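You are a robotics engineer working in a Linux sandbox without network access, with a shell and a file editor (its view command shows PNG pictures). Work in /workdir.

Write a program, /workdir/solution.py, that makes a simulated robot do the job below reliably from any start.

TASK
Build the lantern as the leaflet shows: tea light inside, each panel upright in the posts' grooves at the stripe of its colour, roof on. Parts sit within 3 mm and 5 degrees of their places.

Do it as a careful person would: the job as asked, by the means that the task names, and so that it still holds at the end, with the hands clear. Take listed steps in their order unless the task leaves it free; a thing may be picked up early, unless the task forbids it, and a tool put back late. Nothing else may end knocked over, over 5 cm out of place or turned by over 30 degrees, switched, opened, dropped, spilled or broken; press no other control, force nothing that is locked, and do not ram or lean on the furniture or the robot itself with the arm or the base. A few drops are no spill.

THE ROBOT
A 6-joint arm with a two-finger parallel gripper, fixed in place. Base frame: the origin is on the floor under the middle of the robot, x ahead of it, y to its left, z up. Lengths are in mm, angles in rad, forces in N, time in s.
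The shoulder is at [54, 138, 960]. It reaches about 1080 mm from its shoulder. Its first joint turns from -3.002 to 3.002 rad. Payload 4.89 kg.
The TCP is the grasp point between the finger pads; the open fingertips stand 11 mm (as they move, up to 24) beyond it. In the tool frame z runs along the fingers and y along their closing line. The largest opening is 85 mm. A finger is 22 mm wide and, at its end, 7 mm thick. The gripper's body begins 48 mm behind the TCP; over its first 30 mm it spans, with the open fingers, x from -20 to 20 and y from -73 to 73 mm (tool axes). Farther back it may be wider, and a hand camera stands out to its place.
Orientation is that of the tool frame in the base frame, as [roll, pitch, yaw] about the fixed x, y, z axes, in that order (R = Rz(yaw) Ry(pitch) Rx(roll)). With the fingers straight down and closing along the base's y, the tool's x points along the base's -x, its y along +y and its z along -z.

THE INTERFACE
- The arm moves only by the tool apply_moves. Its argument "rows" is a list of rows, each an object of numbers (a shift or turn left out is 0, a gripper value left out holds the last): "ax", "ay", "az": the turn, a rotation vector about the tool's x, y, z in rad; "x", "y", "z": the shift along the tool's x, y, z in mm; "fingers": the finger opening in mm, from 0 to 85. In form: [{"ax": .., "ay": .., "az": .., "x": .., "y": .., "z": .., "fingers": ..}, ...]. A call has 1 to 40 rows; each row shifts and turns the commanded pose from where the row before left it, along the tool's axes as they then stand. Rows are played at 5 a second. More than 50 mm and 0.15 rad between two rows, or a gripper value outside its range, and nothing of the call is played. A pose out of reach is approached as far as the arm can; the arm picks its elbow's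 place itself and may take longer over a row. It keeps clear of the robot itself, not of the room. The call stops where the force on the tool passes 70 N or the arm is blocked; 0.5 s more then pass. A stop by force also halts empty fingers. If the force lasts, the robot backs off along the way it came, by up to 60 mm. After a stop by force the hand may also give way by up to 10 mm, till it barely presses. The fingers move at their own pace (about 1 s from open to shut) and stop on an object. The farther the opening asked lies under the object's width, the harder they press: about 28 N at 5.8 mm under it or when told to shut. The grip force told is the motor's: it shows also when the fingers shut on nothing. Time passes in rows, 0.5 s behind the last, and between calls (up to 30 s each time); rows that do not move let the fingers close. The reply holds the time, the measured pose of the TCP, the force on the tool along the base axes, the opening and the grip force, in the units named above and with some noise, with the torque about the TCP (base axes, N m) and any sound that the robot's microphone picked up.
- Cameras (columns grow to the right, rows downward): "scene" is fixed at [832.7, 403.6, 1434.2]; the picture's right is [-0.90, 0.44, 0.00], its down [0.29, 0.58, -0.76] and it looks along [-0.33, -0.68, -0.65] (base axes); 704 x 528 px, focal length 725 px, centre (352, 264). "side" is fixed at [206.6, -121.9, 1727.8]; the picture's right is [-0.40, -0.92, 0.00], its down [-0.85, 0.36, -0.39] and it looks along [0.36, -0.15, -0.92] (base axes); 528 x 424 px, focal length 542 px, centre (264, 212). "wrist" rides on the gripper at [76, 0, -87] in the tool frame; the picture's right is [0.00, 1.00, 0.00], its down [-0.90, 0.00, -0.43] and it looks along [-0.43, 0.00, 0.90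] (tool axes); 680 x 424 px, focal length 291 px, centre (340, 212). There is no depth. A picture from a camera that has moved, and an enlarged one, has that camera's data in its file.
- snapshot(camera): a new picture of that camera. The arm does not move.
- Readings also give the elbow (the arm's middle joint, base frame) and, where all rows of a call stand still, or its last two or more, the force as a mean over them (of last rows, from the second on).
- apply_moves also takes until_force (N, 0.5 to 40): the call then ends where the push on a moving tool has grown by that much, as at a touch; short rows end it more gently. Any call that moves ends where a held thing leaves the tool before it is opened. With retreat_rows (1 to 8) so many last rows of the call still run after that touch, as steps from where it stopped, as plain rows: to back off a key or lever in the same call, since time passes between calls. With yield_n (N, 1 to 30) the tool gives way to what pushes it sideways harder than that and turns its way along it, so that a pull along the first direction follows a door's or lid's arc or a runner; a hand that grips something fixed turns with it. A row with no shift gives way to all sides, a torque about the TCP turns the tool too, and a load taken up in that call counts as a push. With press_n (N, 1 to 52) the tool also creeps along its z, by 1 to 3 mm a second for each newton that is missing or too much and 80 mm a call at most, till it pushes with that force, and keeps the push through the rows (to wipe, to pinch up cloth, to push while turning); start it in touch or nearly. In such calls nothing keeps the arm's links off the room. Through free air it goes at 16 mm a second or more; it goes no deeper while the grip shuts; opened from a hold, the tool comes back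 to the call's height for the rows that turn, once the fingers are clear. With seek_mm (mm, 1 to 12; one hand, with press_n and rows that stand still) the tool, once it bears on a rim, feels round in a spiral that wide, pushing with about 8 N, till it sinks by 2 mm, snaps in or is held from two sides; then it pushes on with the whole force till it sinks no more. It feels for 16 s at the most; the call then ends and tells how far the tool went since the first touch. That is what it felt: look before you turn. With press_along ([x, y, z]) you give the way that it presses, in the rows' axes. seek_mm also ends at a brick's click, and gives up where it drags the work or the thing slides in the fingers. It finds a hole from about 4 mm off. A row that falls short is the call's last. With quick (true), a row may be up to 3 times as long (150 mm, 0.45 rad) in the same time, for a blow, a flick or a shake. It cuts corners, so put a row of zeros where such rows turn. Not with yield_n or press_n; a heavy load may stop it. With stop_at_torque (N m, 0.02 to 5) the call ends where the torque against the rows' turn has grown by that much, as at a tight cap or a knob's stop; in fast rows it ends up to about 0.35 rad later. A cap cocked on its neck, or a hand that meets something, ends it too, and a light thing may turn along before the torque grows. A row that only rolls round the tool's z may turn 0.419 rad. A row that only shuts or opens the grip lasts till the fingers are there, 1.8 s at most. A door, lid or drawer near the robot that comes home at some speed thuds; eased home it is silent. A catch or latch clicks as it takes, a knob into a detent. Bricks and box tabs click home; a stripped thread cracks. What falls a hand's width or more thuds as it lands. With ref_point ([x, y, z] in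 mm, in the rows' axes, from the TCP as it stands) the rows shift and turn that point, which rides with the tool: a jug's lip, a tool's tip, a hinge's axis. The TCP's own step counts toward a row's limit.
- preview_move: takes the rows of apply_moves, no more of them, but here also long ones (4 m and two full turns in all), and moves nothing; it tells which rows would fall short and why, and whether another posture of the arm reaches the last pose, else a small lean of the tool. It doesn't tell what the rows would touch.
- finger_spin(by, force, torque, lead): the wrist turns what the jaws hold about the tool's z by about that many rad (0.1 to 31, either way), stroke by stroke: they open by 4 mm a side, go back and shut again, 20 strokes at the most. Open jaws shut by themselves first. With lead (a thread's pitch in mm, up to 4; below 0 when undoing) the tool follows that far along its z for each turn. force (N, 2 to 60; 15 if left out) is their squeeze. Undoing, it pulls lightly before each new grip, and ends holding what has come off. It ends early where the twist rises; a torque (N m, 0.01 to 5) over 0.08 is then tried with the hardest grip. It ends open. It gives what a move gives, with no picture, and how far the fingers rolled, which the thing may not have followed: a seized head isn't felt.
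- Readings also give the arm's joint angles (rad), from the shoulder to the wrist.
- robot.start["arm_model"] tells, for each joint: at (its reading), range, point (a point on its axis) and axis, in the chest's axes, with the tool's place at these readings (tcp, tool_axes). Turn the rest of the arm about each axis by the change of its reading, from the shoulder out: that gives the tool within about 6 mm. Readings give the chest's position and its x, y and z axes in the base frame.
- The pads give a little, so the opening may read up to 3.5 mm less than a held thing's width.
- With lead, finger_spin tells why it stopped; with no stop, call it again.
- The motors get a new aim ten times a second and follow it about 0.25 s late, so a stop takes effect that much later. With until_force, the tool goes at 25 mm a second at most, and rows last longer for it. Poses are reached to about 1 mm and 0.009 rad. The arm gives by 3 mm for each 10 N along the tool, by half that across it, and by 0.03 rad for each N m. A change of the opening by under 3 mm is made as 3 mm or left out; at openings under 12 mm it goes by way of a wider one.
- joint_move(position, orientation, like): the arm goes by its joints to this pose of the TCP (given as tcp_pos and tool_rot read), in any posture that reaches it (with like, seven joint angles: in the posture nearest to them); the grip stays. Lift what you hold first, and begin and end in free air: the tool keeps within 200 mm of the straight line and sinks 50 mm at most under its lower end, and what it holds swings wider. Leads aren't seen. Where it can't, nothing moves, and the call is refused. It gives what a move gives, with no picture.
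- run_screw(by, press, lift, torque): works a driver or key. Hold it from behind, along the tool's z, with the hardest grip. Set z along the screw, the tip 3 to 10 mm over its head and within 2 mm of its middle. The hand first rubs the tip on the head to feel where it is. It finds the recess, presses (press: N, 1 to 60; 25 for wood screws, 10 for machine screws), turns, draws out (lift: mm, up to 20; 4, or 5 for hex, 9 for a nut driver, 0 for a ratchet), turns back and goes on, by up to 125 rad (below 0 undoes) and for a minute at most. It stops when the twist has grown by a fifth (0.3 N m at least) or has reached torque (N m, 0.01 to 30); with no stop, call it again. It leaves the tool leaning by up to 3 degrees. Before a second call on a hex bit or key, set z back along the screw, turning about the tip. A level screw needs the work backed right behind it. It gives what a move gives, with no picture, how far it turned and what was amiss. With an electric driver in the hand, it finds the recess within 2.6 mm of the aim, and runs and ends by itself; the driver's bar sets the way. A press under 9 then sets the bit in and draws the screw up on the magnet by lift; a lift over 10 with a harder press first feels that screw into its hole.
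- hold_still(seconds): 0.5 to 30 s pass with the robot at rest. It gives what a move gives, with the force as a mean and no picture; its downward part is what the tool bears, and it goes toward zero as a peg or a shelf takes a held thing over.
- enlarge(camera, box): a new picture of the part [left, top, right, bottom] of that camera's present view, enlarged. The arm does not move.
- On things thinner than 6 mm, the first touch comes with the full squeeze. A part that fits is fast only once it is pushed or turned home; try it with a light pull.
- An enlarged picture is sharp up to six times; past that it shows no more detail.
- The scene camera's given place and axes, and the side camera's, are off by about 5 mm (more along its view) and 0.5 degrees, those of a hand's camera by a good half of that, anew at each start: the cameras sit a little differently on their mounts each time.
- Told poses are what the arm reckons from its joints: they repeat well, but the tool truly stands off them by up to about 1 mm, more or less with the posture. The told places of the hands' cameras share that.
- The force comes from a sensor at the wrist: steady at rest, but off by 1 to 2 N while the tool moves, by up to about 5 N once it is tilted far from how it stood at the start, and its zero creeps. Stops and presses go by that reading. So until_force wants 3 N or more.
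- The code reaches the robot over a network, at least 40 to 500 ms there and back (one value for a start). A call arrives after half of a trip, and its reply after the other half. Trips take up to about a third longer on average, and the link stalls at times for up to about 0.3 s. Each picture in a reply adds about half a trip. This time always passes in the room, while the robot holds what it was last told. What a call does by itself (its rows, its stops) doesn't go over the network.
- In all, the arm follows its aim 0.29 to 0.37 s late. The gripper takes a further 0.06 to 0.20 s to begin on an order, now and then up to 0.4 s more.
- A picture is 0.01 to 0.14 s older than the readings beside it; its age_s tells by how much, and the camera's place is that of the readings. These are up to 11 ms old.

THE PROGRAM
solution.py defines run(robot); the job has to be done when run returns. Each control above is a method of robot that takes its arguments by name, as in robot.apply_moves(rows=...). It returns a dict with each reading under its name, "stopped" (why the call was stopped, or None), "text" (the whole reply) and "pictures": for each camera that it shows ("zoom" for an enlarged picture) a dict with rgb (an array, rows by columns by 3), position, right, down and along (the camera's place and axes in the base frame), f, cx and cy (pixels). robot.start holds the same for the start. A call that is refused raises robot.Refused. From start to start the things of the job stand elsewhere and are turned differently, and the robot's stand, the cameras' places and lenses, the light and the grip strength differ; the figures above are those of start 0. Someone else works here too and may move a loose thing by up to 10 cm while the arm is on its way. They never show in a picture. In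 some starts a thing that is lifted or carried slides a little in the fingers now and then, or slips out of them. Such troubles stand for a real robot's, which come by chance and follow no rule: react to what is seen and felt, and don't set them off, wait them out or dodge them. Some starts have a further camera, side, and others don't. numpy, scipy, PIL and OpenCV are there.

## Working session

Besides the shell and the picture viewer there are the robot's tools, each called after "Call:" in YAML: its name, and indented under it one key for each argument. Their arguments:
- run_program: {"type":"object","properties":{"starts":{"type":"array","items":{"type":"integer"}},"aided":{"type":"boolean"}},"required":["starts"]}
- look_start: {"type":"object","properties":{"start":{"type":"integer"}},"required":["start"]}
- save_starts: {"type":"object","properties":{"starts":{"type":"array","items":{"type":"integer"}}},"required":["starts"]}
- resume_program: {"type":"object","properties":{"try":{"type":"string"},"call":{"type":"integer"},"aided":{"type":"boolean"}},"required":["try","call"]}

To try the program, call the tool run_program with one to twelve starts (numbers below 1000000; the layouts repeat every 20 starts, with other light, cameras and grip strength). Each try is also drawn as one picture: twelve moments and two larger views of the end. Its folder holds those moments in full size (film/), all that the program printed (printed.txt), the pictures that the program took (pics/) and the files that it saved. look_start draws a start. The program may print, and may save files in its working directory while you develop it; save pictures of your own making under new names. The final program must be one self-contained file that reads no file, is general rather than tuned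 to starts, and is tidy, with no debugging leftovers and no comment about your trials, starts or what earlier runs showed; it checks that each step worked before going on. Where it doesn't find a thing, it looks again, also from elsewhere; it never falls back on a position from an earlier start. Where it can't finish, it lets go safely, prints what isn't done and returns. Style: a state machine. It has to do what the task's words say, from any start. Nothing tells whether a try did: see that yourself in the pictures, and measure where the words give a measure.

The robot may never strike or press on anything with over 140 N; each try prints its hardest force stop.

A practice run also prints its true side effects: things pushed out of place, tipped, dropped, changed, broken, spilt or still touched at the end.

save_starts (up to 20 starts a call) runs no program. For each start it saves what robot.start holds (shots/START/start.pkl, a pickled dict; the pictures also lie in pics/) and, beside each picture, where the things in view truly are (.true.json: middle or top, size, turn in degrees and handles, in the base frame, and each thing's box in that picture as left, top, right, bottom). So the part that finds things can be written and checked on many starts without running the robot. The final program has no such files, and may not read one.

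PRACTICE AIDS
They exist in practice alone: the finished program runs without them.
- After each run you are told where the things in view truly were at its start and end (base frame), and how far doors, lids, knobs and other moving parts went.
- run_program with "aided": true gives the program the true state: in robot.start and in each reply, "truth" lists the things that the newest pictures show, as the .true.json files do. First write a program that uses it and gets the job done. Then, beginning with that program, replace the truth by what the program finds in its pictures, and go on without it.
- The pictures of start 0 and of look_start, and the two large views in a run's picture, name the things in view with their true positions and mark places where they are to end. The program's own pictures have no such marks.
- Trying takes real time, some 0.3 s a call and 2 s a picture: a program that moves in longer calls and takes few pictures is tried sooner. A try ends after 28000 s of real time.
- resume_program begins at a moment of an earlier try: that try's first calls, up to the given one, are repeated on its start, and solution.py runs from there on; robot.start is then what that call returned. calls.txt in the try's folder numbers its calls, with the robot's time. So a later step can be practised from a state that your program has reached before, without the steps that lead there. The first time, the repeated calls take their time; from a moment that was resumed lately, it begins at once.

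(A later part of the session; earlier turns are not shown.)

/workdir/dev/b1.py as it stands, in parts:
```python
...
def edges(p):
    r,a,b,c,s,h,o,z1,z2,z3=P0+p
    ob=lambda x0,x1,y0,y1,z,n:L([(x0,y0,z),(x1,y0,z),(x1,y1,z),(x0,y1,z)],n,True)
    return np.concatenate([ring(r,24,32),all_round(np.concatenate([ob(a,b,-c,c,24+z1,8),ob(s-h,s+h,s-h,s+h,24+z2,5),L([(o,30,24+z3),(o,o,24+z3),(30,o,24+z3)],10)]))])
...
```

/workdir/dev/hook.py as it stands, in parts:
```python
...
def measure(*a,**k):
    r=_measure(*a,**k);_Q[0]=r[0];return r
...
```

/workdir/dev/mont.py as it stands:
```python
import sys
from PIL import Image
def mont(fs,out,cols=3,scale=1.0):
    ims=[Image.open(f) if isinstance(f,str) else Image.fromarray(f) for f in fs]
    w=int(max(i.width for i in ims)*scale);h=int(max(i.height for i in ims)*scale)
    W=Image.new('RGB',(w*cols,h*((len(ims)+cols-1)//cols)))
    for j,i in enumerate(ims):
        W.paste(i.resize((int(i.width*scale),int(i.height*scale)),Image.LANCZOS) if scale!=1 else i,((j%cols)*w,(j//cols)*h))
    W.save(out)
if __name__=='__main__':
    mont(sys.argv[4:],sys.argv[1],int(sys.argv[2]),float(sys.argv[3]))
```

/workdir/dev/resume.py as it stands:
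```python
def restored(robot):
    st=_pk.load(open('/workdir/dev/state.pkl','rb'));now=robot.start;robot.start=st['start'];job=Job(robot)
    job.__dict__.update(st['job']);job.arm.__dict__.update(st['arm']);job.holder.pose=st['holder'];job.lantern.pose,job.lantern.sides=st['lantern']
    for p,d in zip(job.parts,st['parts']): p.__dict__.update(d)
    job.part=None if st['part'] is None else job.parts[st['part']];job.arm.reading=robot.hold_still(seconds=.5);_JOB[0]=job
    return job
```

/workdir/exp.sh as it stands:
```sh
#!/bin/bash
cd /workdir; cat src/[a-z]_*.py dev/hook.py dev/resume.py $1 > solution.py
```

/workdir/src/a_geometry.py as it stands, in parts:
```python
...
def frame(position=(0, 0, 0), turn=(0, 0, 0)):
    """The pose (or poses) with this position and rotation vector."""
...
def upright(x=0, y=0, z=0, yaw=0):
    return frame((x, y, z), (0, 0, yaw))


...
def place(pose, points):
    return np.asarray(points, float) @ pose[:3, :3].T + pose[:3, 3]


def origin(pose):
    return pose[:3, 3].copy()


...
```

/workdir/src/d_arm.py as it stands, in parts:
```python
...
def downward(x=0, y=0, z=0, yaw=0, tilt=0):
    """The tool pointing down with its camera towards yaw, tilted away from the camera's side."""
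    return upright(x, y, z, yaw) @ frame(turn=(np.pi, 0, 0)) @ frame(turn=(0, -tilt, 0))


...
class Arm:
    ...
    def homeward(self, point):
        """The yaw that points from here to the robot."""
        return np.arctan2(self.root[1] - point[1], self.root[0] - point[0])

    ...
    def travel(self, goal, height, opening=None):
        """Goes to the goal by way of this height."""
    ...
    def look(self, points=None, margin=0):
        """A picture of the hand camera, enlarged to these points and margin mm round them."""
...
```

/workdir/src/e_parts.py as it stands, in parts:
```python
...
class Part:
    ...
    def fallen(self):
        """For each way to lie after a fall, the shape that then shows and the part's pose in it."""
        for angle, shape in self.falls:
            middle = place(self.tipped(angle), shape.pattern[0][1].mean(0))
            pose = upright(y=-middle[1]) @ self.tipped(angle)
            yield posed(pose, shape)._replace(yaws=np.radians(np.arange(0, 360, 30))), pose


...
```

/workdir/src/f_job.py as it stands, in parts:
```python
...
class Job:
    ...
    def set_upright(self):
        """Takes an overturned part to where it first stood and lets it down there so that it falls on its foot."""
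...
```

```bash
cd /workdir && cat src/f_job.py
```

```text
# ---------------------------------------------------------------- the job

GOOD_FIT, FAIR_FIT = 0.55, 0.42
SURVEY_HEIGHT, CARRY_HEIGHT, EMPTY_HEIGHT = 365, 280, 215       # of the tool, over the table
# For each try with a part, how far the aim lies off its seat.
NUDGES = [(0, 0), (0, 0), (0, 0), (0, 1.2), (0, -1.2), (1.2, 0), (-1.2, 0), (0, 0)]
SLIDES = grid(0, 0, np.arange(-3, 30, 0.5), 0, 0, 0)


class Job:
    """A state machine: each state is a method that returns the next one."""

    def __init__(self, robot):
        self.robot, self.arm = robot, Arm(robot)
        self.posts, self.panels = [Post() for _ in POST_SLOTS], [Panel() for _ in PANEL_SLOTS]
        for part, slot in zip(self.posts + self.panels, POST_SLOTS + PANEL_SLOTS):
            part.slot, part.stored = slot, True
        self.parts = [TeaLight(), *self.posts, *self.panels, Roof()]
        self.lantern, self.holder = Lantern(self.parts), Holder(self.parts)
        self.table = self.part = self.grip = self.seat = None
        self.gripped = self.held = None     # the part's pose in the tool frame: as taken, and as last seen
        self.troubles = 0

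    def run(self):
        state = self.find_base
        while state:
            try:
                state = state()
            except (Trouble, self.robot.Refused) as trouble:
                print(f"{state.__name__}: {trouble}")
                self.troubles += 1
                state = self.after_trouble(state)

    def after_trouble(self, state):
        self.arm.aim = self.arm.pose
        if state in (self.finish, self.put_back):
            return self.finish if state == self.put_back else None
        if self.troubles < len(NUDGES):
            return self.recover
        return self.put_back if self.held is not None and self.grips_part() else self.finish

    # -- finding things

    def solids(self, *without):
        things = [thing for thing in (self.lantern, self.holder) if thing.pose is not None and thing not in without]
        return [solid for thing in things for solid in carried(thing.pose, thing.shape.solids)]

    def viewpoints(self, point, height):
        """Poses that overlook the table round a point."""
        home = upright(point[0], point[1], height, self.arm.homeward(point))
        for shift in [(70, 0), (-60, 170), (-60, -170), (170, 170), (170, -170), (-130, 0)]:
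            spot = place(home, (*shift, 0))
            yield self.arm.within_reach(downward(*spot, self.arm.homeward(spot)), height - point[2])

    def overviews(self, near):
        """Pictures of the table round a point, from one viewpoint after the other."""
        height = self.table + SURVEY_HEIGHT + 50 * (self.held is not None)
        for viewpoint in self.viewpoints((*near[:2], self.table), height):
            self.arm.travel(viewpoint, self.table + CARRY_HEIGHT)
            yield self.arm.look()

    def spot(self, shot, shape, near, radius, level, fallen=False):
        """The pose of a thing that shows in this picture, lying at this level, or None.

        It has to show at the same place from a step aside too, which its likeness on the leaflet does not.
        """
        arm = self.arm
        loose = dict(rise=4, lean=0.05) if fallen or level > self.table else {}
        small = abs(shape.edges[:, 0]).max() < 45
        slack = 24 if len(shape.yaws) > 10 and not small else 12
        for score, guess in search(shot, shape.pattern, level, near, radius, shape.yaws, 3 if small else 4):
            points = place(guess, shape.edges[:, 0])
            if score > 0.45 and shot.sees(points).mean() > 0.5:
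                close = arm.look(points, 30)
                quality, pose = best_of(measure(close, shape, guess @ upright(yaw=yaw), slack, **loose)
                                        for yaw in (shape.yaws if fallen else [0]))
                if quality > GOOD_FIT:
                    aside = np.copysign(80, place(inverse(arm.aim), origin(pose))[1])
                    arm.move(arm.within_reach(arm.aim @ frame((0, aside, 0)), 0))
                    quality, again = measure(arm.look(points, 30), shape, pose, 4, **loose)
                    if quality > GOOD_FIT and gap(pose, again)[0] < 5 + 3 * bool(loose):
                        return again
        return None

    def find(self, thing, dropped=False):
        """Looks for a thing on the table; for a dropped part on the lantern too, and then as it may have fallen."""
        near = origin(self.lantern.pose if thing.pose is None else thing.pose)
        table = (near, 480, self.table)
        standing = [(thing.shape, np.eye(4), table)]
        if dropped:
            standing.insert(0, (thing.shape, np.eye(4), (origin(self.lantern.pose), 70, self.table + thing.perch)))
        fallen = [(shape, rest, (*table, True)) for shape, rest in thing.fallen()] if dropped else []
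        for ways in filter(None, (standing, fallen)):
            for shot in self.overviews(near):
                for shape, rest, where in ways:
                    pose = self.spot(shot, shape, *where)
                    if pose is not None:
                        thing.pose = pose @ rest
                        return
        raise Trouble(f"the {thing.name} is not to be seen")

    def overlook(self, tool, aside=0):
        """Brings the open hand over a tool pose, to where the present part shows well."""
        view = self.arm.within_reach(lifted(tool, self.part.view) @ frame((0, aside, 0)), self.part.view)
        near = length((origin(view) - origin(self.arm.aim))[:2]) < 100 and gap(view, self.arm.aim)[1] < 0.6
        self.arm.travel(view, view[2, 3] if near else self.table + EMPTY_HEIGHT, self.part.opening)

    def examine(self, guess, grip, solids, asides, rise=0):
        """The best (quality, pose) of the present part near the guess, from as many sides as it takes."""
        results = []
        for aside in asides:
            self.overlook(guess @ grip, aside)
            results.append(self.part.measure(self.arm, guess, solids, rise))
            if results[-1][0] > GOOD_FIT:
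                break
        return best_of(results)

    def follow(self, thing, shot, slack, covers=()):
        """Measures the lantern or the holder anew; tells whether it still stands about where it did."""
        guess = upright(*thing.pose[:2, 3], self.table, yaw_of(thing.pose))
        quality, pose = measure(shot, thing.shape, guess, slack, covers, lean=0.005 * (thing is self.lantern))
        if quality > FAIR_FIT:
            thing.pose = pose
        return quality > FAIR_FIT

    # -- planning

    def plan(self, part):
        """The easiest (pose, grip, seat) for a part that the arm reaches with room for the hand."""
        arm = self.arm
        others = [other for other in self.parts if other.stored and other is not part]
        solids = self.solids(self.holder) + [solid for other in others
                                             for solid in carried(self.holder.pose @ other.slot, other.shape.solids)]
        takes = [(part.pose @ turn, grip) for turn in part.alike for grip in part.grips]
        takes = [(pose, grip, min(clearance(pose @ grip, part.opening, solids), 20)) for pose, grip in takes]

        def effort(option):
            (pose, grip, room), seat = option
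            taking, giving = pose @ grip, self.lantern.pose @ seat @ grip
            return abs(arm.roll(taking)) + 0.4 * abs(arm.roll(giving)) + 12 * (np.pi - lean_of(grip)) - 0.3 * room

        for (pose, grip, _), seat in sorted(product(takes, part.seats(self.lantern)), key=effort):
            taking, giving = pose @ grip, self.lantern.pose @ seat @ grip
            if arm.reaches(taking, lifted(taking, 45), giving, lifted(giving, part.depth + 40)):
                return pose, grip, seat
        raise Trouble(f"the {part.name} is out of reach")

    @property
    def target(self):
        """Where the present part belongs in the room."""
        return self.lantern.pose @ self.seat

    @property
    def goal(self):
        """Where the present try takes it."""
        return self.target @ upright(*NUDGES[self.troubles % len(NUDGES)])

    def holding(self, pose):
        """The tool pose that puts the held part at this pose."""
        return pose @ inverse(self.held)

    def over_seat(self, height):
        return self.holding(lifted(self.goal, self.part.depth + height))

    def raised(self, tool, level):
        """The tool pose lifted till the held part's foot is at this level over the table."""
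        foot = (tool @ self.held)[2, 3]
        return self.arm.within_reach(lifted(tool, self.table + level - foot), tool[2, 3] - foot)

    def crosses_holder(self, goal):
        way = np.linspace(origin(self.arm.aim), origin(goal), 20)
        return np.linalg.norm((way - origin(self.holder.pose))[:, :2], axis=1).min() < 230

    # -- watching the held part

    def grips_part(self):
        return max(self.part.width - 3.5, self.part.squeeze + 1.2) < self.arm.width < self.part.width + 1.5

    def measure_held(self, guess, slips, play):
        """Measures how the part sits in the fingers, where it may have slid and swung between the pads."""
        arm, part = self.arm, self.part
        poses = [arm.pose @ self.held, arm.pose @ self.gripped, lifted(arm.pose @ self.gripped, -20)]
        shot = arm.look(np.vstack([place(pose, part.shape.edges[:, 0]) for pose in poses]), 10)
        pivot = downward(*place(shot.tool, (0, 0, 8)), yaw_of(shot.tool))
        quality, pose = part.measure_held(shot, shot.tool @ guess, pivot, slips, play)
        if quality < 0.4 or not self.grips_part():
            raise Trouble(f"the {part.name} does not sit in the fingers as it did")
        return inverse(shot.tool) @ pose

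    def lantern_below(self):
        shot = self.arm.look(place(self.lantern.pose, self.lantern.shape.edges[:, 0]), 10)
        return self.follow(self.lantern, shot, 6, carried(shot.tool @ self.held, self.part.shape.solids))

    # -- states

    def find_base(self):
        """Finds the base, and with it the table's height, first in the scene camera's picture."""
        start = origin(self.arm.aim)
        levels = self.arm.root[2] - np.arange(80, 381, 30)
        scene = Shot(self.robot.snapshot(camera="scene")["pictures"]["scene"])
        found = [search(scene, BASE.pattern, level, self.arm.root + (480, 0, 0), 640, BASE.yaws, 4, 1)[0] for level in levels]
        top = max(score for score, _ in found)
        near = np.mean([origin(pose) for score, pose in found if score > top - 0.05], axis=0)
        height = max(start[2], near[2] + SURVEY_HEIGHT)
        for viewpoint in self.viewpoints(near, height):
            self.arm.travel(viewpoint, height)
            shot = self.arm.look()
            self.arm.wood = shot.wood_chroma()
            found = [search(shot, BASE.pattern, level, near, 400, BASE.yaws, 3, 1)[0] for level in levels]
            found = sorted(found, key=lambda item: -item[0])[:3]
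            if found[0][0] > 0.6:
                close = self.arm.look(place(found[0][1], BASE.edges[:, 0]), 30)
                quality, pose = best_of(measure(close, BASE, guess, 10, rise=30) for _, guess in found)
                if quality > GOOD_FIT:
                    self.lantern.pose, self.table = pose, pose[2, 3]
                    return self.calibrate
        raise Trouble("the base is not to be seen")

    def calibrate(self):
        """Finds how the hand camera sits from views of the base at several angles."""
        arm, base = self.arm, self.lantern.pose
        deck, shots = place(base, (0, 0, DECK)), []
        for yaw, roll, pitch in [(-1.75, 0, 0), (0, 0.38, 0), (0, 0, -0.42), (0, 0, 0), (0, -0.38, 0), (1.75, 0, 0)]:
            view = downward(*deck, arm.homeward(deck) + yaw) @ frame(turn=(roll, pitch, 0)) @ frame((15, 0, -150))
            arm.travel(view, self.table)
            shots.append(arm.look(place(base, BASE.edges[:, 0]), 30))
        quality, base, mount = fit_with_mount(shots, BASE, base)
        overhead = shots[3]
        overhead.eye = overhead.eye @ mount
        colours, share = matched_colours(overhead, [place(base @ side, STRIPE) for side in SIDES])
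        if quality < 0.82 or share < 0.5:
            raise Trouble("the base does not look as it should")
        arm.mount, self.lantern.pose, self.table = arm.mount @ mount, base, base[2, 3]
        self.lantern.sides = dict(zip(colours, SIDES))
        return self.survey

    def survey(self):
        """Finds the holder and which colour each panel in it has."""
        self.find(self.holder)
        middle = origin(self.holder.pose)
        view = downward(*middle[:2], self.table + CARRY_HEIGHT, self.arm.homeward(middle)) @ frame((30, 0, 0))
        self.arm.travel(self.arm.within_reach(view, CARRY_HEIGHT - PANEL_HEIGHT), self.table + CARRY_HEIGHT)
        shot = self.arm.look(place(self.holder.pose, self.holder.shape.edges[:, 0]), 15)
        there = self.follow(self.holder, shot, 12)
        faces = grid(np.arange(-36, 37, 6), (-1.5, 1.5), (103, 107))
        colours, share = matched_colours(shot, [place(self.holder.pose @ panel.slot, faces) for panel in self.panels],
                                         self.solids())
        if not there or share < 0.3:
            raise Trouble("the holder does not look as it should")
        for panel, colour in zip(self.panels, colours):
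            panel.colour = colour
        return self.choose

    def choose(self):
        """Takes up the next part in the leaflet's order, the farthest post first."""
        def order(part):
            if isinstance(part, Post):
                return 1, -length(origin(self.holder.pose @ part.slot) - self.arm.root)
            if isinstance(part, Panel):
                return 2, COLOURS.index(part.colour)
            return 0 if isinstance(part, TeaLight) else 3, 0

        self.part, self.troubles = min((part for part in self.parts if part.seat is None), key=order, default=None), 0
        return self.approach if self.part else self.finish

    def approach(self):
        """Goes over the part and measures it from close by."""
        part = self.part
        if part.stored:
            part.pose = self.holder.pose @ part.slot
        elif part.pose is None:
            self.find(part, part.astray)
            if lean_of(part.pose) > 1:
                return self.set_upright
        pose, grip, _ = self.plan(part)
        if part.stored:
            self.overlook(pose @ grip)
            if not self.follow(self.holder, self.arm.look(), 8):
                self.find(self.holder)
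            pose = self.holder.pose @ part.slot @ inverse(part.pose) @ pose
        quality, pose = self.examine(pose, grip, self.solids(self.holder), (0, 35, -35))
        if quality < GOOD_FIT:
            part.pose, part.stored = None, part.slot is not None
            raise Trouble(f"the {part.name} is not where it was")
        part.pose = pose
        return self.grasp

    def grasp(self):
        """Takes the part and lifts it free."""
        arm, part = self.arm, self.part
        part.pose, grip, self.seat = self.plan(part)
        self.grip, tool = grip, part.pose @ grip
        self.overlook(tool)
        arm.move(part.pose @ frame((0, 0, 43)) @ grip)
        if not arm.feel(tool, force=8) and not (part.astray and gap(arm.pose, tool)[0] < 5):
            raise Trouble("the fingers met something")
        arm.grip(part.squeeze)
        if not self.grips_part():
            raise Trouble(f"the fingers missed the {part.name}")
        part.knocked, part.home = False, part.pose if part.home is None else part.home
        miss = inverse(arm.pose) @ tool
        self.gripped = self.held = frame(origin(miss) * (1, 0, 1), turn_of(miss) * (0, 1, 0)) @ inverse(grip)
        if not arm.feel(part.pose @ frame((0, 0, 24)) @ grip, force=15):
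            raise Trouble(f"the {part.name} does not come up with the fingers")
        return self.withdraw if part.astray else self.carry

    def carry(self):
        """Takes the part over its seat, clear of everything that stands on the way."""
        arm, part = self.arm, self.part
        over = self.over_seat(0) @ frame((-part.stand_off, 0, 0))
        level = 62 if isinstance(part, TeaLight) and not self.crosses_holder(over) else EAVES + 35
        arm.move(self.raised(arm.aim, level), self.raised(over, level))
        part.stored = False
        return self.lower

    def lower(self):
        """Measures the part in the fingers and brings it down to a little over its seat."""
        self.held = self.measure_held(self.gripped, self.part.slips, self.part.play)
        if isinstance(self.part, Post):
            self.held = self.arm.align(self.held, self.gripped)
        if not self.lantern_below():
            self.find(self.lantern)
            raise Trouble("the lantern is not where it was")
        self.arm.move(self.over_seat(32))
        if not self.arm.feel(self.over_seat(14), force=6):
            raise Trouble(f"the {self.part.name} met something")
        return self.enter

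    def enter(self):
        """Measures once more from close by and leads the part to the mouth of its seat, or into it."""
        arm, part = self.arm, self.part
        self.held = self.measure_held(self.held, SLIDES, np.multiply(part.play, (0, 0, 1, 0, 0, 0)))
        if not part.stand_off and not self.lantern_below():
            raise Trouble("the lantern does not show as it should")
        first, *further = map(self.holding, part.way_in(self.goal))
        if not arm.feel(first, force=6):
            raise Trouble(f"the {part.name} met something")
        arm.trim(place(self.held, part.entry_point))
        if further and not arm.feel(*further, force=4, pace=3):
            raise Trouble(f"the {part.name} does not enter")
        return self.thread if isinstance(part, Panel) else self.insert

    def thread(self):
        """Makes sure that both edges of a panel run in their grooves."""
        arm, part = self.arm, self.part
        part.knocked = False
        change = inverse(self.held) @ self.measure_held(self.held, part.slips, part.play)
        if length(turn_of(change)) > 0.06:
            raise Trouble(f"the {part.name} caught on a post")
        if change[2, 3] < -2:
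            self.held = self.held @ upright(z=change[2, 3])
        if not arm.feel(*map(self.holding, part.sway(self.goal)), force=4, pace=2.5):
            raise Trouble(f"the {part.name} met something")
        free = arm.push
        if not arm.feel(self.holding(lifted(self.goal, 25)), force=4, pace=4) or arm.push > free + 1.5:
            raise Trouble(f"the {part.name} binds between the posts")
        return self.insert

    def insert(self):
        """Feels the part down into its seat."""
        arm, part = self.arm, self.part
        end = lifted(self.goal, part.let_go)
        if arm.feel(self.holding(lifted(end, -4 if part.stand_off else -0.5)), force=5, pace=4) and part.stand_off:
            raise Trouble(f"the {part.name} finds nothing to rest on")
        if (arm.pose @ self.held)[2, 3] > end[2, 3] + 2.5:
            raise Trouble(f"the {part.name} does not go in")
        return self.release

    def release(self):
        self.arm.grip(self.part.opening)
        self.held = None
        return self.inspect

    def inspect(self):
        """Draws back and looks whether the part sits in its place."""
        part = self.part
        if part.astray and not part.stand_off:
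            self.overlook(self.target @ self.grip)
            if not self.follow(self.lantern, self.arm.look(), 6):
                self.find(self.lantern)
        asides = (45, -45, 20) if isinstance(part, Panel) else (0, 35, -35)
        quality, pose = self.examine(self.target, self.grip, self.solids(), asides, rise=3)
        x, y, z = origin(inverse(self.target) @ pose)
        if quality < GOOD_FIT or np.hypot(x, y) > 3 or z > 4 or lean_of(pose) > 0.07:
            part.astray, part.pose = True, None if quality < GOOD_FIT else pose
            part.stored = part.pose is None and part.slot is not None
            raise Trouble(f"the {part.name} does not sit in its place")
        part.seat = self.seat
        return self.choose

    def recover(self):
        """Takes the step up again after a trouble."""
        arm, part = self.arm, self.part
        if part is None:
            return self.survey if self.lantern.sides else self.find_base
        if self.held is not None and self.grips_part():
            part.knocked = True
            return self.withdraw
        if arm.width < part.opening - 3:
            arm.grip(part.opening)
        if self.held is None:
            return self.approach
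        self.held, part.astray = None, True
        return self.inspect

    def withdraw(self):
        """Draws the held part gently out of its seat, so that nothing is lifted with it."""
        rise = self.over_seat(10)[2, 3] - self.arm.aim[2, 3]
        if rise > 0 and not self.arm.feel(lifted(self.arm.aim, rise), force=3, pace=3):
            raise Trouble(f"the {self.part.name} sticks")
        return self.carry

    def set_upright(self):
        """Takes an overturned part to where it first stood and lets it down there so that it falls on its foot."""
        arm, part = self.arm, self.part
        lying, part.pose = part.pose, None
        homes = [upright(*part.home[:2, 3], self.table, yaw) @ upright(y=-part.radius - part.rim) @ part.tipped(0.9)
                 for yaw in np.arange(12) * np.pi / 6]
        grip = min(part.edge_grips, key=lambda grip: self.awkwardness(lying @ grip))
        taking, giving = lying @ grip, min((home @ grip for home in homes), key=self.awkwardness)
        if clearance(taking, part.edge_opening, self.solids()) < 0 or not arm.reaches(taking, giving):
            return self.shove(taking, lying)
        back = frame((0, 0, -45))
        arm.travel(taking @ back, self.table + EMPTY_HEIGHT, part.edge_opening)
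        if not arm.feel(taking, force=5):
            raise Trouble("the fingers met something")
        arm.grip(part.squeeze)
        if arm.width < part.squeeze + 1.2:
            raise Trouble(f"the fingers missed the {part.name}")
        arm.travel(lifted(giving, 20), self.table + CARRY_HEIGHT + 20)
        arm.feel(lifted(giving, 2), force=4)
        arm.grip(part.edge_opening)
        arm.move(arm.aim @ back, pace=15)
        return self.approach

    def shove(self, taking, lying):
        """Slides an overturned part a little towards its low side, to make room for the hand."""
        arm, ahead = self.arm, -lying[:3, 2] * (1, 1, 0)
        tool = downward(*origin(taking), yaw_of(taking))
        arm.travel(lifted(tool, 45), self.table + EMPTY_HEIGHT, self.part.opening)
        if arm.feel(tool, force=5):
            arm.feel(frame(60 * ahead / length(ahead)) @ tool, force=3)
        raise Trouble(f"the {self.part.name} lay where the hand has no room")

    def awkwardness(self, tool):
        room = min(clearance(tool, self.part.edge_opening, self.solids()), 20)
        return abs(self.arm.roll(tool)) - 0.3 * room + 100 * (not self.arm.reaches(tool, tool @ frame((0, 0, -45))))

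    def put_back(self):
        """Sets the held part down where it was taken."""
        arm, home = self.arm, self.holding(self.part.pose)
        self.withdraw()
        arm.move(self.raised(arm.aim, EAVES + 35), self.raised(home, EAVES + 35), lifted(home, 50))
        arm.feel(home, force=5)
        return self.finish

    def finish(self):
        """Lets go, takes the hand clear and tells how far the job is."""
        arm = self.arm
        missing = [part.name for part in self.parts if part.seat is None]
        print(f"Not done: {', '.join(missing)}." if missing else "The lantern is built.")
        if self.held is not None:
            arm.grip(self.part.opening)
        arm.move(arm.within_reach(lifted(arm.aim, 100 if missing else 60), 150))


def run(robot):
    Job(robot).run()
```

```bash
cd /workdir && cat dev/hook.py dev/resume.py dev/inject.py dev/e3.py dev/e5.py dev/e6.py dev/u4.py; cat dev/todo.txt
```

```text
# ======== dev hook
import pickle as _pk, traceback as _tb, os as _os
_LOG=[];_FITS=[]
class _Rec:
    def __init__(s,r): s._r=r; s.start=r.start; s.Refused=r.Refused; s.n=0
    def __getattr__(s,k):
        f=getattr(s._r,k)
        def g(**kw):
            r=f(**kw); s.n+=1; _LOG.append((k,kw,r))
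            if r.get('stopped'): print('   [%d] STOP'%s.n,r['stopped'].split(';')[0][:110].replace('the force on the tool changed by as much as was asked','touch'),r.get('force'),r.get('grip_width'))
            for key in r:
                if key not in _KEYS and 'times;' not in key and not key.startswith('stopped'): print('   [%d] KEY'%s.n,key,str(r[key])[:200])
            return r
        return g
_KEYS={'taken','mean force','t','tcp_pos','tool_rot','force','ft_torque','grip_width','finger_force','joint angles','chest position','chest axes','stopped','text','pictures','elbow','truth',"joints allow a turn about the tool's z of"}
_run=run
#<trace
def _wrap(cls,name,after,before=None):
    f=cls.__dict__[name]
    def g(s,*a,**k):
        b=before(s,*a,**k) if before else None
        r=f(s,*a,**k)
        if after: after(s,r,b,*a,**k)
        return r
    g.__name__=name;setattr(cls,name,g)
_JOB=[None]
def _state(n):
    def b(s):
        _JOB[0]=s;print(f"{s.arm.reading['t']:6.1f} {n} {s.part.name if s.part else ''}")
    return b
for _n in 'find_base calibrate survey choose approach grasp carry lower enter thread insert withdraw release recover give_up finish put_back inspect set_upright'.split():
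    if _n in Job.__dict__: _wrap(Job,_n,None,_state(_n))
def _pm(s,r,b,arm,guess,solids,rise=0):
    d=inverse(guess)@r[1];print('   #%d'%getattr(arm.robot,'n',0),'check' if rise else 'part',round(r[0],2),origin(d).round(1),(turn_of(d)*1000).round())
def _ph(s,r,b,shot,guess,pivot,slips,play):
    c=inverse(pivot)@r[1]@inverse(guess)@pivot
    if slips is SLIDES: print('   slide',round(r[0],2),round(c[2,3],1),'SLID'*bool(abs(c[2,3])>2.5))
    else: print('   #%d held'%getattr(_JOB[0].robot,'n',0),round(r[0],2),origin(c).round(1),(turn_of(c)*1000).round(),'SLID'*bool(abs(c[2,3])>2.5))
for _c in (Part,TeaLight,Post,Panel,Roof):
    if 'measure' in _c.__dict__: _wrap(_c,'measure',_pm)
    if 'measure_held' in _c.__dict__: _wrap(_c,'measure_held',_ph)
_Q=[0];_measure=measure
def measure(*a,**k):
    r=_measure(*a,**k);_Q[0]=r[0];return r
_wrap(Job,'follow',lambda s,r,b,thing,*a:print('  ',thing.name[0].upper(),round(_Q[0],2),(origin(thing.pose)-b)[:2].round(1),*[int(lean_of(thing.pose)*1000)]*(thing is s.lantern)),lambda s,thing,*a:origin(thing.pose))
_wrap(Job,'find',lambda s,r,b,thing,*a:print('   FOUND',thing.name,round(_Q[0],2),origin(thing.pose).round(),round(np.degrees(yaw_of(thing.pose))),'lean %.2f'%lean_of(thing.pose)))
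_wrap(Job,'thread',lambda s,r,b:print('   drag',s.arm.push))
_wrap(Arm,'grip',lambda s,r,b,o:o or print('   w',s.width,s.reading['finger_force']))
def _rel(s):
    d=inverse(s.lantern.pose@s.seat)@s.arm.pose@s.held;print('   in',origin(d).round(1),(turn_of(d)*1000).round(),s.arm.reading['force'])
_wrap(Job,'release',None,_rel)
#trace>
#EXP
def run(robot):
    np.set_printoptions(suppress=True,linewidth=200,precision=3)
    import io,contextlib
    out=io.StringIO()
    with contextlib.redirect_stdout(out):
        try: _run(_Rec(robot))
        except Exception: print(_tb.format_exc()[-900:])
    open('out.txt','w').write(out.getvalue()); print(out.getvalue().splitlines()[-1][:200])
    _pk.dump((dict(robot.start),_LOG),open('log.pkl','wb'))

def restored(robot):
    st=_pk.load(open('/workdir/dev/state.pkl','rb'));now=robot.start;robot.start=st['start'];job=Job(robot)
    job.__dict__.update(st['job']);job.arm.__dict__.update(st['arm']);job.holder.pose=st['holder'];job.lantern.pose,job.lantern.sides=st['lantern']
    for p,d in zip(job.parts,st['parts']): p.__dict__.update(d)
    job.part=None if st['part'] is None else job.parts[st['part']];job.arm.reading=robot.hold_still(seconds=.5);_JOB[0]=job
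    return job
"""inject.py RUN CALL: pickles the job's state as it is when call CALL+1 is about to be made"""
exec(open('/workdir/dev/old.py').read())
last=[None]
ns=old(sys.argv[1],lambda ns:[after(ns,'Arm',n,lambda r,s,*a,**k:last.__setitem__(0,s.aim.copy())) for n in('play','look')],int(sys.argv[2]));job=ns['J']
st=dict(job={k:getattr(job,k,None) for k in('table','seat','grip','gripped','held')},part=job.parts.index(job.part) if job.part else None,
 parts=[dict(p.__dict__) for p in job.parts],lantern=(job.lantern.pose,job.lantern.sides),holder=job.holder.pose,
 arm=dict(mount=job.arm.mount,offset=job.arm.offset,wood=job.arm.wood,aim=last[0]),start=ns['R'].start)
pickle.dump(st,open('/workdir/dev/state.pkl','wb'))
# dev only: lets the held part fall at a chosen distance from the lantern, then goes on with the job
def _run(robot):
    job=restored(robot);arm=job.arm;part=job.part
    todo=open('/workdir/dev/todo.txt').read().split();d=float(todo[0]);open('/workdir/dev/todo.txt','w').write(' '.join(todo[1:]))
    over=job.over_seat(0)@frame((-part.stand_off,0,0));level=62 if isinstance(part,TeaLight) else EAVES+35
    arm.move(job.raised(arm.aim,level));goal=job.raised(over,level);start=origin(arm.aim)
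    rows=arm.rows_to(goal,45);way=np.linspace(start,origin(goal),len(rows)+1)[1:]
    dist=np.linalg.norm((way-origin(job.lantern.pose))[:,:2],axis=1)
    rows+=[{'x':0.0} for _ in range(6)]
    k=int(np.argmin(abs(dist-d)))-1 if d>0 else len(dist)+1
    rows[k]['fingers']=part.width+4
    arm.play(rows[:k+3]);print('   DROPPED',d,k,dist.round(),arm.width)
    arm.grip(part.width+8);arm.grip(0)
    job.troubles=1;state=job.recover
    job.find_base=state;job.run()
# dev only: goes on with the search for a part that was dropped
def _run(robot):
    job=restored(robot);arm=job.arm;part=job.part;arm.aim=arm.pose
    part.home=part.pose if part.pose is not None else upright(574,-347,735);part.pose=None;part.astray=True;job.held=None
    job.troubles=5;job.find_base=job.approach
    if part.name!='roof': job.choose=lambda:job.finish
    job.run()
# dev only: tip_over with pictures on the way
def _run(robot):
    job=restored(robot);arm=job.arm;part=job.part;arm.aim=arm.pose
    part.home=part.pose;part.astray=True;job.held=None
    S,rest=next(part.fallen());g=upright(593,-407,job.table,np.radians(143))
    arm.travel(downward(593,-407,job.table+260,arm.homeward((593,-407)))@frame((50,0,0)),job.table+260,46)
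    q,p=measure(arm.look(place(g,S.edges[:,0]),30),S,g,12,rise=4,lean=.05);print(q,origin(p));part.pose=p@rest
    feel=arm.feel;n=[0]
    def snap():
        robot.snapshot(camera='wrist');robot.enlarge(camera='scene',box=BOX);print('  ',robot.n,origin(arm.pose).round(1),arm.reading['force'],arm.width)
    def f(*goals,**k):
        for i in range(0,len(goals),3):
            r=feel(*goals[i:i+3],**k);snap()
        return r
    arm.feel=f
    try: job.tip_over()
    except Trouble as t: print(t)
    snap()
BOX=[400,215,580,350]
exec(open('/workdir/dev/lib.py').read())
for part in (TeaLight(),Roof()):
    for a in (part.falls[0][0],1.57,0.9):
        T=part.tipped(a)@part.edge_grips[0]
        print(part.name,a,'tcp',origin(T).round(1),'z',T[:3,2].round(2),'cam',place(T,(76,0,-87)).round(),'tip',place(T,(0,0,22)).round(1),'part z',part.tipped(a)[:3,2].round(2))
120
```

```bash
cd /workdir && cat > dev/e6.py <<'EOF'
# dev only: set_upright with pictures on the way
def _run(robot):
    job=restored(robot);arm=job.arm;part=job.part;arm.aim=arm.pose
    part.home=part.pose;part.astray=True;job.held=None
    print('home',origin(part.home))
    S,rest=next(part.fallen());g=upright(593,-407,job.table,np.radians(143))
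    arm.travel(downward(593,-407,job.table+260,arm.homeward((593,-407)))@frame((50,0,0)),job.table+260,46)
    q,p=measure(arm.look(place(g,S.edges[:,0]),30),S,g,12,rise=4,lean=.05);print(q,origin(p));part.pose=p@rest
    def snap(n):
        robot.snapshot(camera='wrist');robot.enlarge(camera='scene',box=BOX);print('  ',n,robot.n,origin(arm.pose).round(1),arm.reading['force'],arm.width)
    def w(n):
        f=getattr(arm,n)
        def g(*a,**k):
            r=f(*a,**k);snap(n);return r
        setattr(arm,n,g)
    for n in('feel','grip','move'): w(n)
    try: job.set_upright()
    except Trouble as t: print(t)
    snap('end')
BOX=[340,150,640,375]
EOF
./exp.sh dev/e6.py; cat dev/last.py
```

```text
"""last.py RUN camera [cols scale]: all pictures of that camera"""
import pickle,sys,cv2
sys.path.insert(0,'/workdir/dev')
from mont import mont
s,L=pickle.load(open(f'/workdir/runs/{sys.argv[1]}/log.pkl','rb'));ims=[]
for i,(k,kw,r) in enumerate(L):
    if (k,kw.get('camera')) in [tuple(a.split(':')) for a in sys.argv[2].split(',')]:
        im=cv2.resize(list(r['pictures'].values())[0]['rgb'],(680,424)).copy();cv2.putText(im,str(i+1),(4,24),0,.9,(0,255,0),2);ims.append(im)
mont(ims,'/workdir/pics/a.png',int(sys.argv[3]),float(sys.argv[4]))
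```

Call:
resume_program:
  try: "runs/034_start60"
  call: 239

```text
start 60: the program ran to its end; ended at 500 s after 26 calls; force stops 0; side effects: none; picture: runs/040_start60/film.png
truly, at the start (base frame, mm): lantern base middle [486.0, -215.0, 747.0], turned 130.0 degrees; grooved post middle [638.0, -16.0, 806.0], turned -106.0 degrees; grooved post middle [734.0, -44.0, 806.0], turned -106.0 degrees; grooved post middle [686.0, -30.0, 806.0], turned 74.0 degrees; grooved post middle [782.0, -57.0, 806.0], turned -16.0 degrees; heart panel middle [664.0, -117.0, 798.0], turned -106.0 degrees; tree panel middle [741.0, -139.0, 798.0], turned -106.0 degrees; star panel middle [626.0, -106.0, 798.0], turned -106.0 degrees; house panel middle [703.0, -128.0, 798.0], turned -106.0 degrees; battery tea light middle [574.0, -347.0, 753.0], turned 91.0 degrees; lantern roof middle [456.0, -518.0, 761.0], turned 99.0 degrees; pincushion top middle [742.0, 85.0, 754.0], turned 45.0 degrees; china thimble middle [799.0, 141.0, 747.0], turned -135.0 degrees
truly, at the end (base frame, mm): lantern base middle [485.0, -215.0, 747.0], turned 130.0 degrees; grooved post middle [549.0, -221.0, 806.0], turned 130.0 degrees; grooved post middle [491.0, -151.0, 806.0], turned -140.0 degrees; grooved post middle [479.0, -278.0, 806.0], turned 40.0 degrees; grooved post middle [422.0, -209.0, 806.0], turned -50.0 degrees; heart panel middle [520.0, -186.0, 814.0], turned -50.0 degrees; tree panel middle [456.0, -180.0, 814.0], turned 40.0 degrees; star panel middle [450.0, -243.0, 814.0], turned -50.0 degrees; house panel middle [515.0, -249.0, 814.0], turned 39.0 degrees; battery tea light middle [486.0, -215.0, 771.0], turned 102.0 degrees; lantern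 roof middle [454.0, -520.0, 761.0], turned -57.0 degrees; teal short strip middle [310.0, -602.0, 744.0], turned -136.0 degrees; pink long strip middle [256.0, -571.0, 744.0], turned -134.0 degrees; pink short strip middle [315.0, -682.0, 744.0], turned -138.0 degrees; white square middle [256.0, -656.0, 744.0], turned -138.0 degrees; lantern leaflet middle [756.0, -540.0, 868.0], turned -141.0 degrees
   end 26 [ 399.8 -517.7  859.9] [-0.9, 2.7, 3.3] 25.5
```

```bash
cd /workdir && cat runs/040_start60/out.txt; python3 dev/last.py 040_start60 snapshot:wrist,enlarge:scene 4 0.55
```

```text
home [ 457.225 -518.815  735.542]
0.821917808219178 [ 592.869 -406.151  736.914]
 466.3 set_upright roof
   move 6 [ 610.7 -333.   854.9] [1.1, -0.7, -1.1] 26.1
   feel 9 [ 596.1 -351.4  816.7] [1.0, -0.8, -1.5] 26.1
   w 11.9 36.8
   grip 12 [ 596.  -351.4  816.5] [1.1, -0.6, -1.3] 11.9
   move 15 [ 433.4 -498.9  852.8] [-1.0, 3.0, 2.5] 11.9
   [16] STOP stopped in row 4: touch [-1.0, 3.0, 3.6] 11.9
   feel 18 [ 432.6 -499.4  836.3] [-1.0, 3.0, 3.6] 11.9
   grip 21 [ 432.6 -499.3  836.2] [-1.3, 3.7, 2.8] 25.5
   move 24 [ 399.8 -517.7  859.9] [-0.9, 2.7, 3.3] 25.5
   end 26 [ 399.8 -517.7  859.9] [-0.9, 2.7, 3.3] 25.5
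```

View /workdir/pics/a.png

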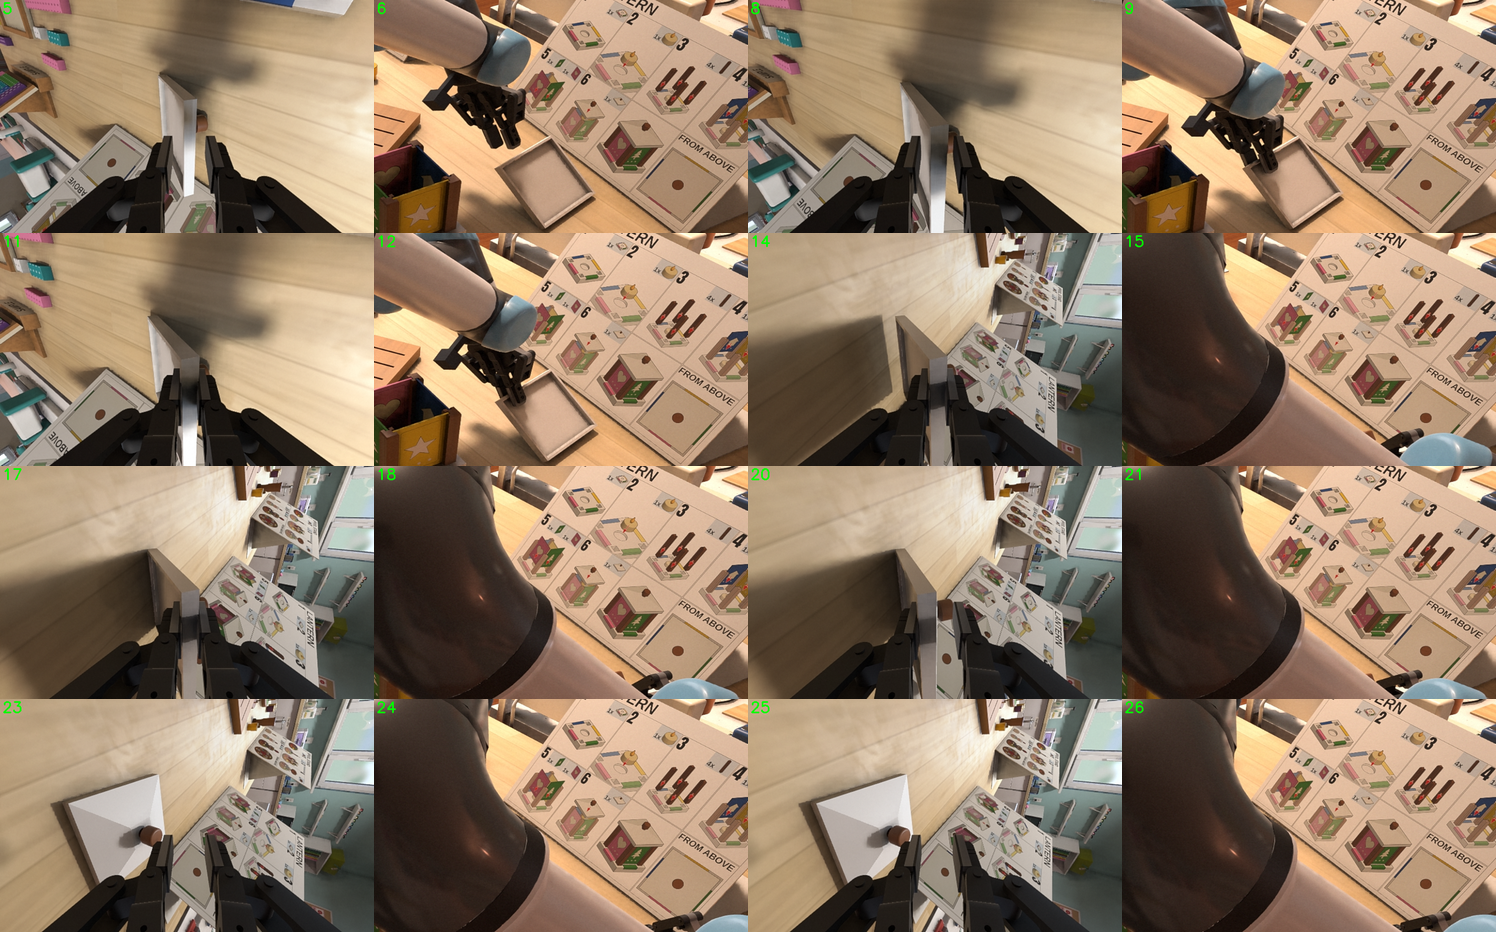

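```bash
cd /workdir && ./exp.sh dev/e5.py; cat runs/035_start60/calls.txt | tail -n +232 | head -12 | cut -c1-150; ls runs | tail -20
```

```text
232 453.2 s apply_moves
233 453.6 s enlarge
234 455.6 s apply_moves
235 456.1 s enlarge
236 458.2 s apply_moves
237 458.8 s enlarge
238 461.6 s apply_moves
239 462.1 s snapshot
240 462.9 s enlarge
241 463.8 s enlarge
242 464.7 s enlarge
243 465.6 s enlarge
032_start60
032_start61
032_start62
032_start63
032_start64
032_start65
032_start66
032_start67
032_start68
032_start69
032_start70
032_start71
033_start60
034_start60
035_start60
036_start60
037_start60
038_start60
039_start60
040_start60
```

Call:
resume_program:
  try: "runs/034_start60"
  call: 239

```text
start 60: the program ran to its end; ended at 643 s after 105 calls; force stops 0; side effects: none; picture: runs/041_start60/film.png
truly, at the start (base frame, mm): lantern base middle [486.0, -215.0, 747.0], turned 130.0 degrees; grooved post middle [638.0, -16.0, 806.0], turned -106.0 degrees; grooved post middle [734.0, -44.0, 806.0], turned -106.0 degrees; grooved post middle [686.0, -30.0, 806.0], turned 74.0 degrees; grooved post middle [782.0, -57.0, 806.0], turned -16.0 degrees; heart panel middle [664.0, -117.0, 798.0], turned -106.0 degrees; tree panel middle [741.0, -139.0, 798.0], turned -106.0 degrees; star panel middle [626.0, -106.0, 798.0], turned -106.0 degrees; house panel middle [703.0, -128.0, 798.0], turned -106.0 degrees; battery tea light middle [574.0, -347.0, 753.0], turned 91.0 degrees; lantern roof middle [456.0, -518.0, 761.0], turned 99.0 degrees; pincushion top middle [742.0, 85.0, 754.0], turned 45.0 degrees; china thimble middle [799.0, 141.0, 747.0], turned -135.0 degrees
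truly, at the end (base frame, mm): lantern base middle [485.0, -215.0, 747.0], turned 130.0 degrees; grooved post middle [549.0, -221.0, 806.0], turned 130.0 degrees; grooved post middle [491.0, -151.0, 806.0], turned -140.0 degrees; grooved post middle [479.0, -278.0, 806.0], turned 40.0 degrees; grooved post middle [422.0, -209.0, 806.0], turned -50.0 degrees; heart panel middle [520.0, -186.0, 814.0], turned -50.0 degrees; tree panel middle [456.0, -180.0, 814.0], turned 40.0 degrees; star panel middle [451.0, -243.0, 814.0], turned -50.0 degrees; house panel middle [515.0, -249.0, 814.0], turned 39.0 degrees; battery tea light middle [486.0, -215.0, 771.0], turned 102.0 degrees; lantern roof middle [485.0, -215.0, 887.0], turned -50.0 degrees; parts holder middle [693.0, -95.0, 748.0], turned -106.0 degrees
The lantern is built.
```

Call:
resume_program:
  try: "runs/035_start60"
  call: 239

```text
start 60: the program ran to its end; ended at 571 s after 68 calls; force stops 0; side effects: none; picture: runs/042_start60/film.png
truly, at the start (base frame, mm): lantern base middle [486.0, -215.0, 747.0], turned 130.0 degrees; grooved post middle [638.0, -16.0, 806.0], turned -106.0 degrees; grooved post middle [734.0, -44.0, 806.0], turned -106.0 degrees; grooved post middle [686.0, -30.0, 806.0], turned 74.0 degrees; grooved post middle [782.0, -57.0, 806.0], turned -16.0 degrees; heart panel middle [664.0, -117.0, 798.0], turned -106.0 degrees; tree panel middle [741.0, -139.0, 798.0], turned -106.0 degrees; star panel middle [626.0, -106.0, 798.0], turned -106.0 degrees; house panel middle [703.0, -128.0, 798.0], turned -106.0 degrees; battery tea light middle [574.0, -347.0, 753.0], turned 91.0 degrees; lantern roof middle [456.0, -518.0, 761.0], turned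 99.0 degrees; pincushion top middle [742.0, 85.0, 754.0], turned 45.0 degrees; china thimble middle [799.0, 141.0, 747.0], turned -135.0 degrees
truly, at the end (base frame, mm): lantern base middle [485.0, -215.0, 747.0], turned 130.0 degrees; grooved post middle [549.0, -221.0, 806.0], turned 130.0 degrees; grooved post middle [491.0, -152.0, 806.0], turned -140.0 degrees; grooved post middle [480.0, -278.0, 806.0], turned 40.0 degrees; grooved post middle [422.0, -209.0, 806.0], turned -50.0 degrees; heart panel middle [520.0, -186.0, 814.0], turned -50.0 degrees; tree panel middle [457.0, -180.0, 814.0], turned 40.0 degrees; star panel middle [451.0, -244.0, 814.0], turned -50.0 degrees; house panel middle [514.0, -249.0, 814.0], turned 39.0 degrees; battery tea light middle [486.0, -215.0, 771.0], turned 102.0 degrees; lantern roof middle [485.0, -214.0, 887.0], turned 130.0 degrees; parts holder middle [693.0, -95.0, 748.0], turned -106.0 degrees
The lantern is built.
```

```bash
cd /workdir && cat runs/041_start60/out.txt; echo; cat runs/042_start60/out.txt; python3 dev/inject.py 028_start33 43 2>&1 | tail -3; sed -n 38,48p runs/028_start33/calls.txt
```

```text
 463.8 approach roof
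   FOUND roof 0.89 [ 590. -410.  783.] 143 lean 2.46
 531.0 set_upright roof
   w 11.9 36.6
   [55] STOP stopped in row 4: touch [-1.5, 3.4, 3.5] 11.9
 552.9 approach roof
   FOUND roof 0.94 [ 450. -524.  736.] 34 lean 0.00
   #66 part 0.99 [0.1 0.6 0.7] [1. 0. 1.]
 567.3 grasp roof
   w 24.1 36.6
 576.9 withdraw roof
   [71] STOP stopped in row 5: the held thing left the tool [0.2, 0.9, -1.0] 0.0
withdraw: the roof sticks
 578.6 recover roof
 580.9 inspect roof
   #74 check 0.27 [-9.6 10.   1. ] [ 5. -6. 89.]
   #76 check 0.37 [7.7 6.1 1.5] [-14.  -6.   1.]
   #78 check 0.32 [ 7.9 -5.4  1.8] [18. 19. -4.]
inspect: the roof does not sit in its place
 589.5 recover roof
 589.5 approach roof
   FOUND roof 0.94 [ 455. -524.  736.] 27 lean 0.00
   #87 part 0.99 [0.  0.8 0.6] [1. 1. 1.]
 603.0 grasp roof
   w 24.1 36.8
 612.6 withdraw roof
 622.9 carry roof
 626.0 lower roof
   #95 held 0.89 [ 0.1 -0.  -0. ] [-0.  1.  2.] 
   L 0.81 [ 0.8 -0.5] 2
 631.6 enter roof
   slide 0.88 -0.0 
 634.0 insert roof
   [101] STOP stopped in row 5: touch [-0.1, 0.5, 0.3] 24.1
   in [-0.6 -0.2  0.2] [-1.  2.  3.] [-0.1, 0.5, 0.3]
 636.2 release roof
 638.1 inspect roof
   #104 check 0.99 [-0.2 -0.2  0.7] [-1. -1.  1.]
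 640.2 choose roof
 640.2 finish 
The lantern is built.

 463.8 approach roof
   FOUND roof 0.82 [ 500. -346.  748.] 26 lean 0.21
   #51 part 0.99 [-0.5  0.3  0.1] [ 0.  1. -1.]
 533.0 grasp roof
   w 24.1 37.2
 542.6 withdraw roof
 551.1 carry roof
 553.6 lower roof
   #58 held 0.86 [-0.3 -0.  -0.1] [-0. -3.  2.] 
   L 0.88 [ 0.9 -0.6] 1
 559.0 enter roof
   slide 0.85 -0.0 
 561.5 insert roof
   [64] STOP stopped in row 5: touch [-0.3, 0.6, -0.4] 24.1
   in [ 0.6 -0.4  0.7] [-1.  5. -2.] [-0.3, 0.6, -0.4]
 563.7 release roof
 565.6 inspect roof
   #67 check 0.99 [ 0.8 -0.4  0.8] [-1. -1. -1.]
 567.7 choose roof
 567.7 finish 
The lantern is built.
38 53.7 s enlarge
39 55.0 s apply_moves
40 55.1 s enlarge
41 56.6 s apply_moves
42 56.7 s enlarge
43 59.6 s apply_moves
44 59.7 s snapshot
45 59.9 s enlarge
46 60.1 s enlarge
47 60.4 s enlarge
48 62.5 s apply_moves
```

Call:
resume_program:
  try: "runs/028_start33"
  call: 43

```text
start 33: the program ran to its end; ended at 157 s after 76 calls; force stops 0; side effects: none; picture: runs/043_start33/film.png
truly, at the start (base frame, mm): lantern base middle [668.0, -345.0, 747.0], turned -144.0 degrees; grooved post middle [830.0, -23.0, 806.0], turned -148.0 degrees; grooved post middle [883.0, -107.0, 806.0], turned -148.0 degrees; grooved post middle [857.0, -65.0, 806.0], turned 32.0 degrees; grooved post middle [910.0, -150.0, 806.0], turned -58.0 degrees; heart panel middle [782.0, -115.0, 798.0], turned -148.0 degrees; tree panel middle [825.0, -183.0, 798.0], turned -148.0 degrees; star panel middle [761.0, -82.0, 798.0], turned -148.0 degrees; house panel middle [804.0, -149.0, 798.0], turned -148.0 degrees; battery tea light middle [491.0, -324.0, 753.0], turned 108.0 degrees; lantern roof middle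 [552.0, -537.0, 761.0], turned 153.0 degrees; orange strip middle [260.0, -468.0, 744.0], turned -134.0 degrees; blue short strip middle [294.0, -519.0, 744.0], turned -133.0 degrees; pink long strip middle [362.0, -536.0, 744.0], turned -134.0 degrees
truly, at the end (base frame, mm): lantern base middle [632.0, -395.0, 747.0], turned -144.0 degrees; grooved post middle [830.0, -23.0, 806.0], turned -148.0 degrees; grooved post middle [883.0, -107.0, 806.0], turned -148.0 degrees; grooved post middle [857.0, -65.0, 806.0], turned 32.0 degrees; grooved post middle [910.0, -150.0, 806.0], turned -58.0 degrees; heart panel middle [782.0, -115.0, 798.0], turned -148.0 degrees; tree panel middle [825.0, -183.0, 798.0], turned -148.0 degrees; star panel middle [761.0, -82.0, 798.0], turned -148.0 degrees; house panel middle [804.0, -149.0, 798.0], turned -148.0 degrees; battery tea light middle [632.0, -395.0, 771.0], turned -100.0 degrees; lantern roof middle [552.0, -537.0, 761.0], turned 153.0 degrees; lantern leaflet middle [942.0, -416.0, 868.0], turned -135.0 degrees; teal short strip middle [416.0, -566.0, 744.0], turned -136.0 degrees; pink long strip middle [362.0, -536.0, 744.0], turned -134.0 degrees; pink short strip middle [421.0, -646.0, 744.0], turned -138.0 degrees; parts holder middle [819.0, -118.0, 748.0], turned -148.0 degrees
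Not done: post, post, post, post, yellow panel, pink panel, blue panel, green panel, roof.
```

```bash
cd /workdir && cat runs/043_start33/out.txt
```

```text
  60.7 approach tea light
   FOUND tea light 0.92 [ 496. -325.  762.] 128 lean 2.33
  86.8 set_upright tea light
   [40] STOP stopped in row 3: touch [-1.2, 1.0, 3.8] 37.5
 113.7 approach tea light
   FOUND tea light 0.82 [ 564. -324.  735.] 0 lean 0.00
   #49 part 0.94 [-0.   0.4  0.2] [15. -8. -0.]
 123.4 grasp tea light
 131.6 withdraw tea light
 133.2 carry tea light
 135.4 lower tea light
   #56 held 0.8 [ 0.   0.1 -0.1] [ -0. -18.   0.] 
   L 0.12 [0. 0.] 0
   FOUND lantern 1.0 [ 631. -395.  735.] 36 lean 0.00
lower: the lantern is not where it was
 141.2 recover tea light
 141.2 withdraw tea light
 141.2 carry tea light
 145.2 lower tea light
   #64 held 0.81 [0.2 0.1 3.7] [ -0. -22.  -0.] SLID
   L 0.96 [-0.4  0.3] 0
 148.7 enter tea light
   slide 0.81 0.1 
   L 0.99 [ 0.1 -0.1] 1
 150.6 insert tea light
   in [-0.5 -0.2  2.1] [-7. -2. -2.] [0.8, 0.6, 0.0]
 151.8 release tea light
 153.4 inspect tea light
   L 0.94 [-0.2  0.1] 1
   #75 check 0.83 [0.5 0.1 1. ] [-20.   1.  -0.]
 155.2 finish tea light
Not done: post, post, post, post, yellow panel, pink panel, blue panel, green panel, roof.
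```

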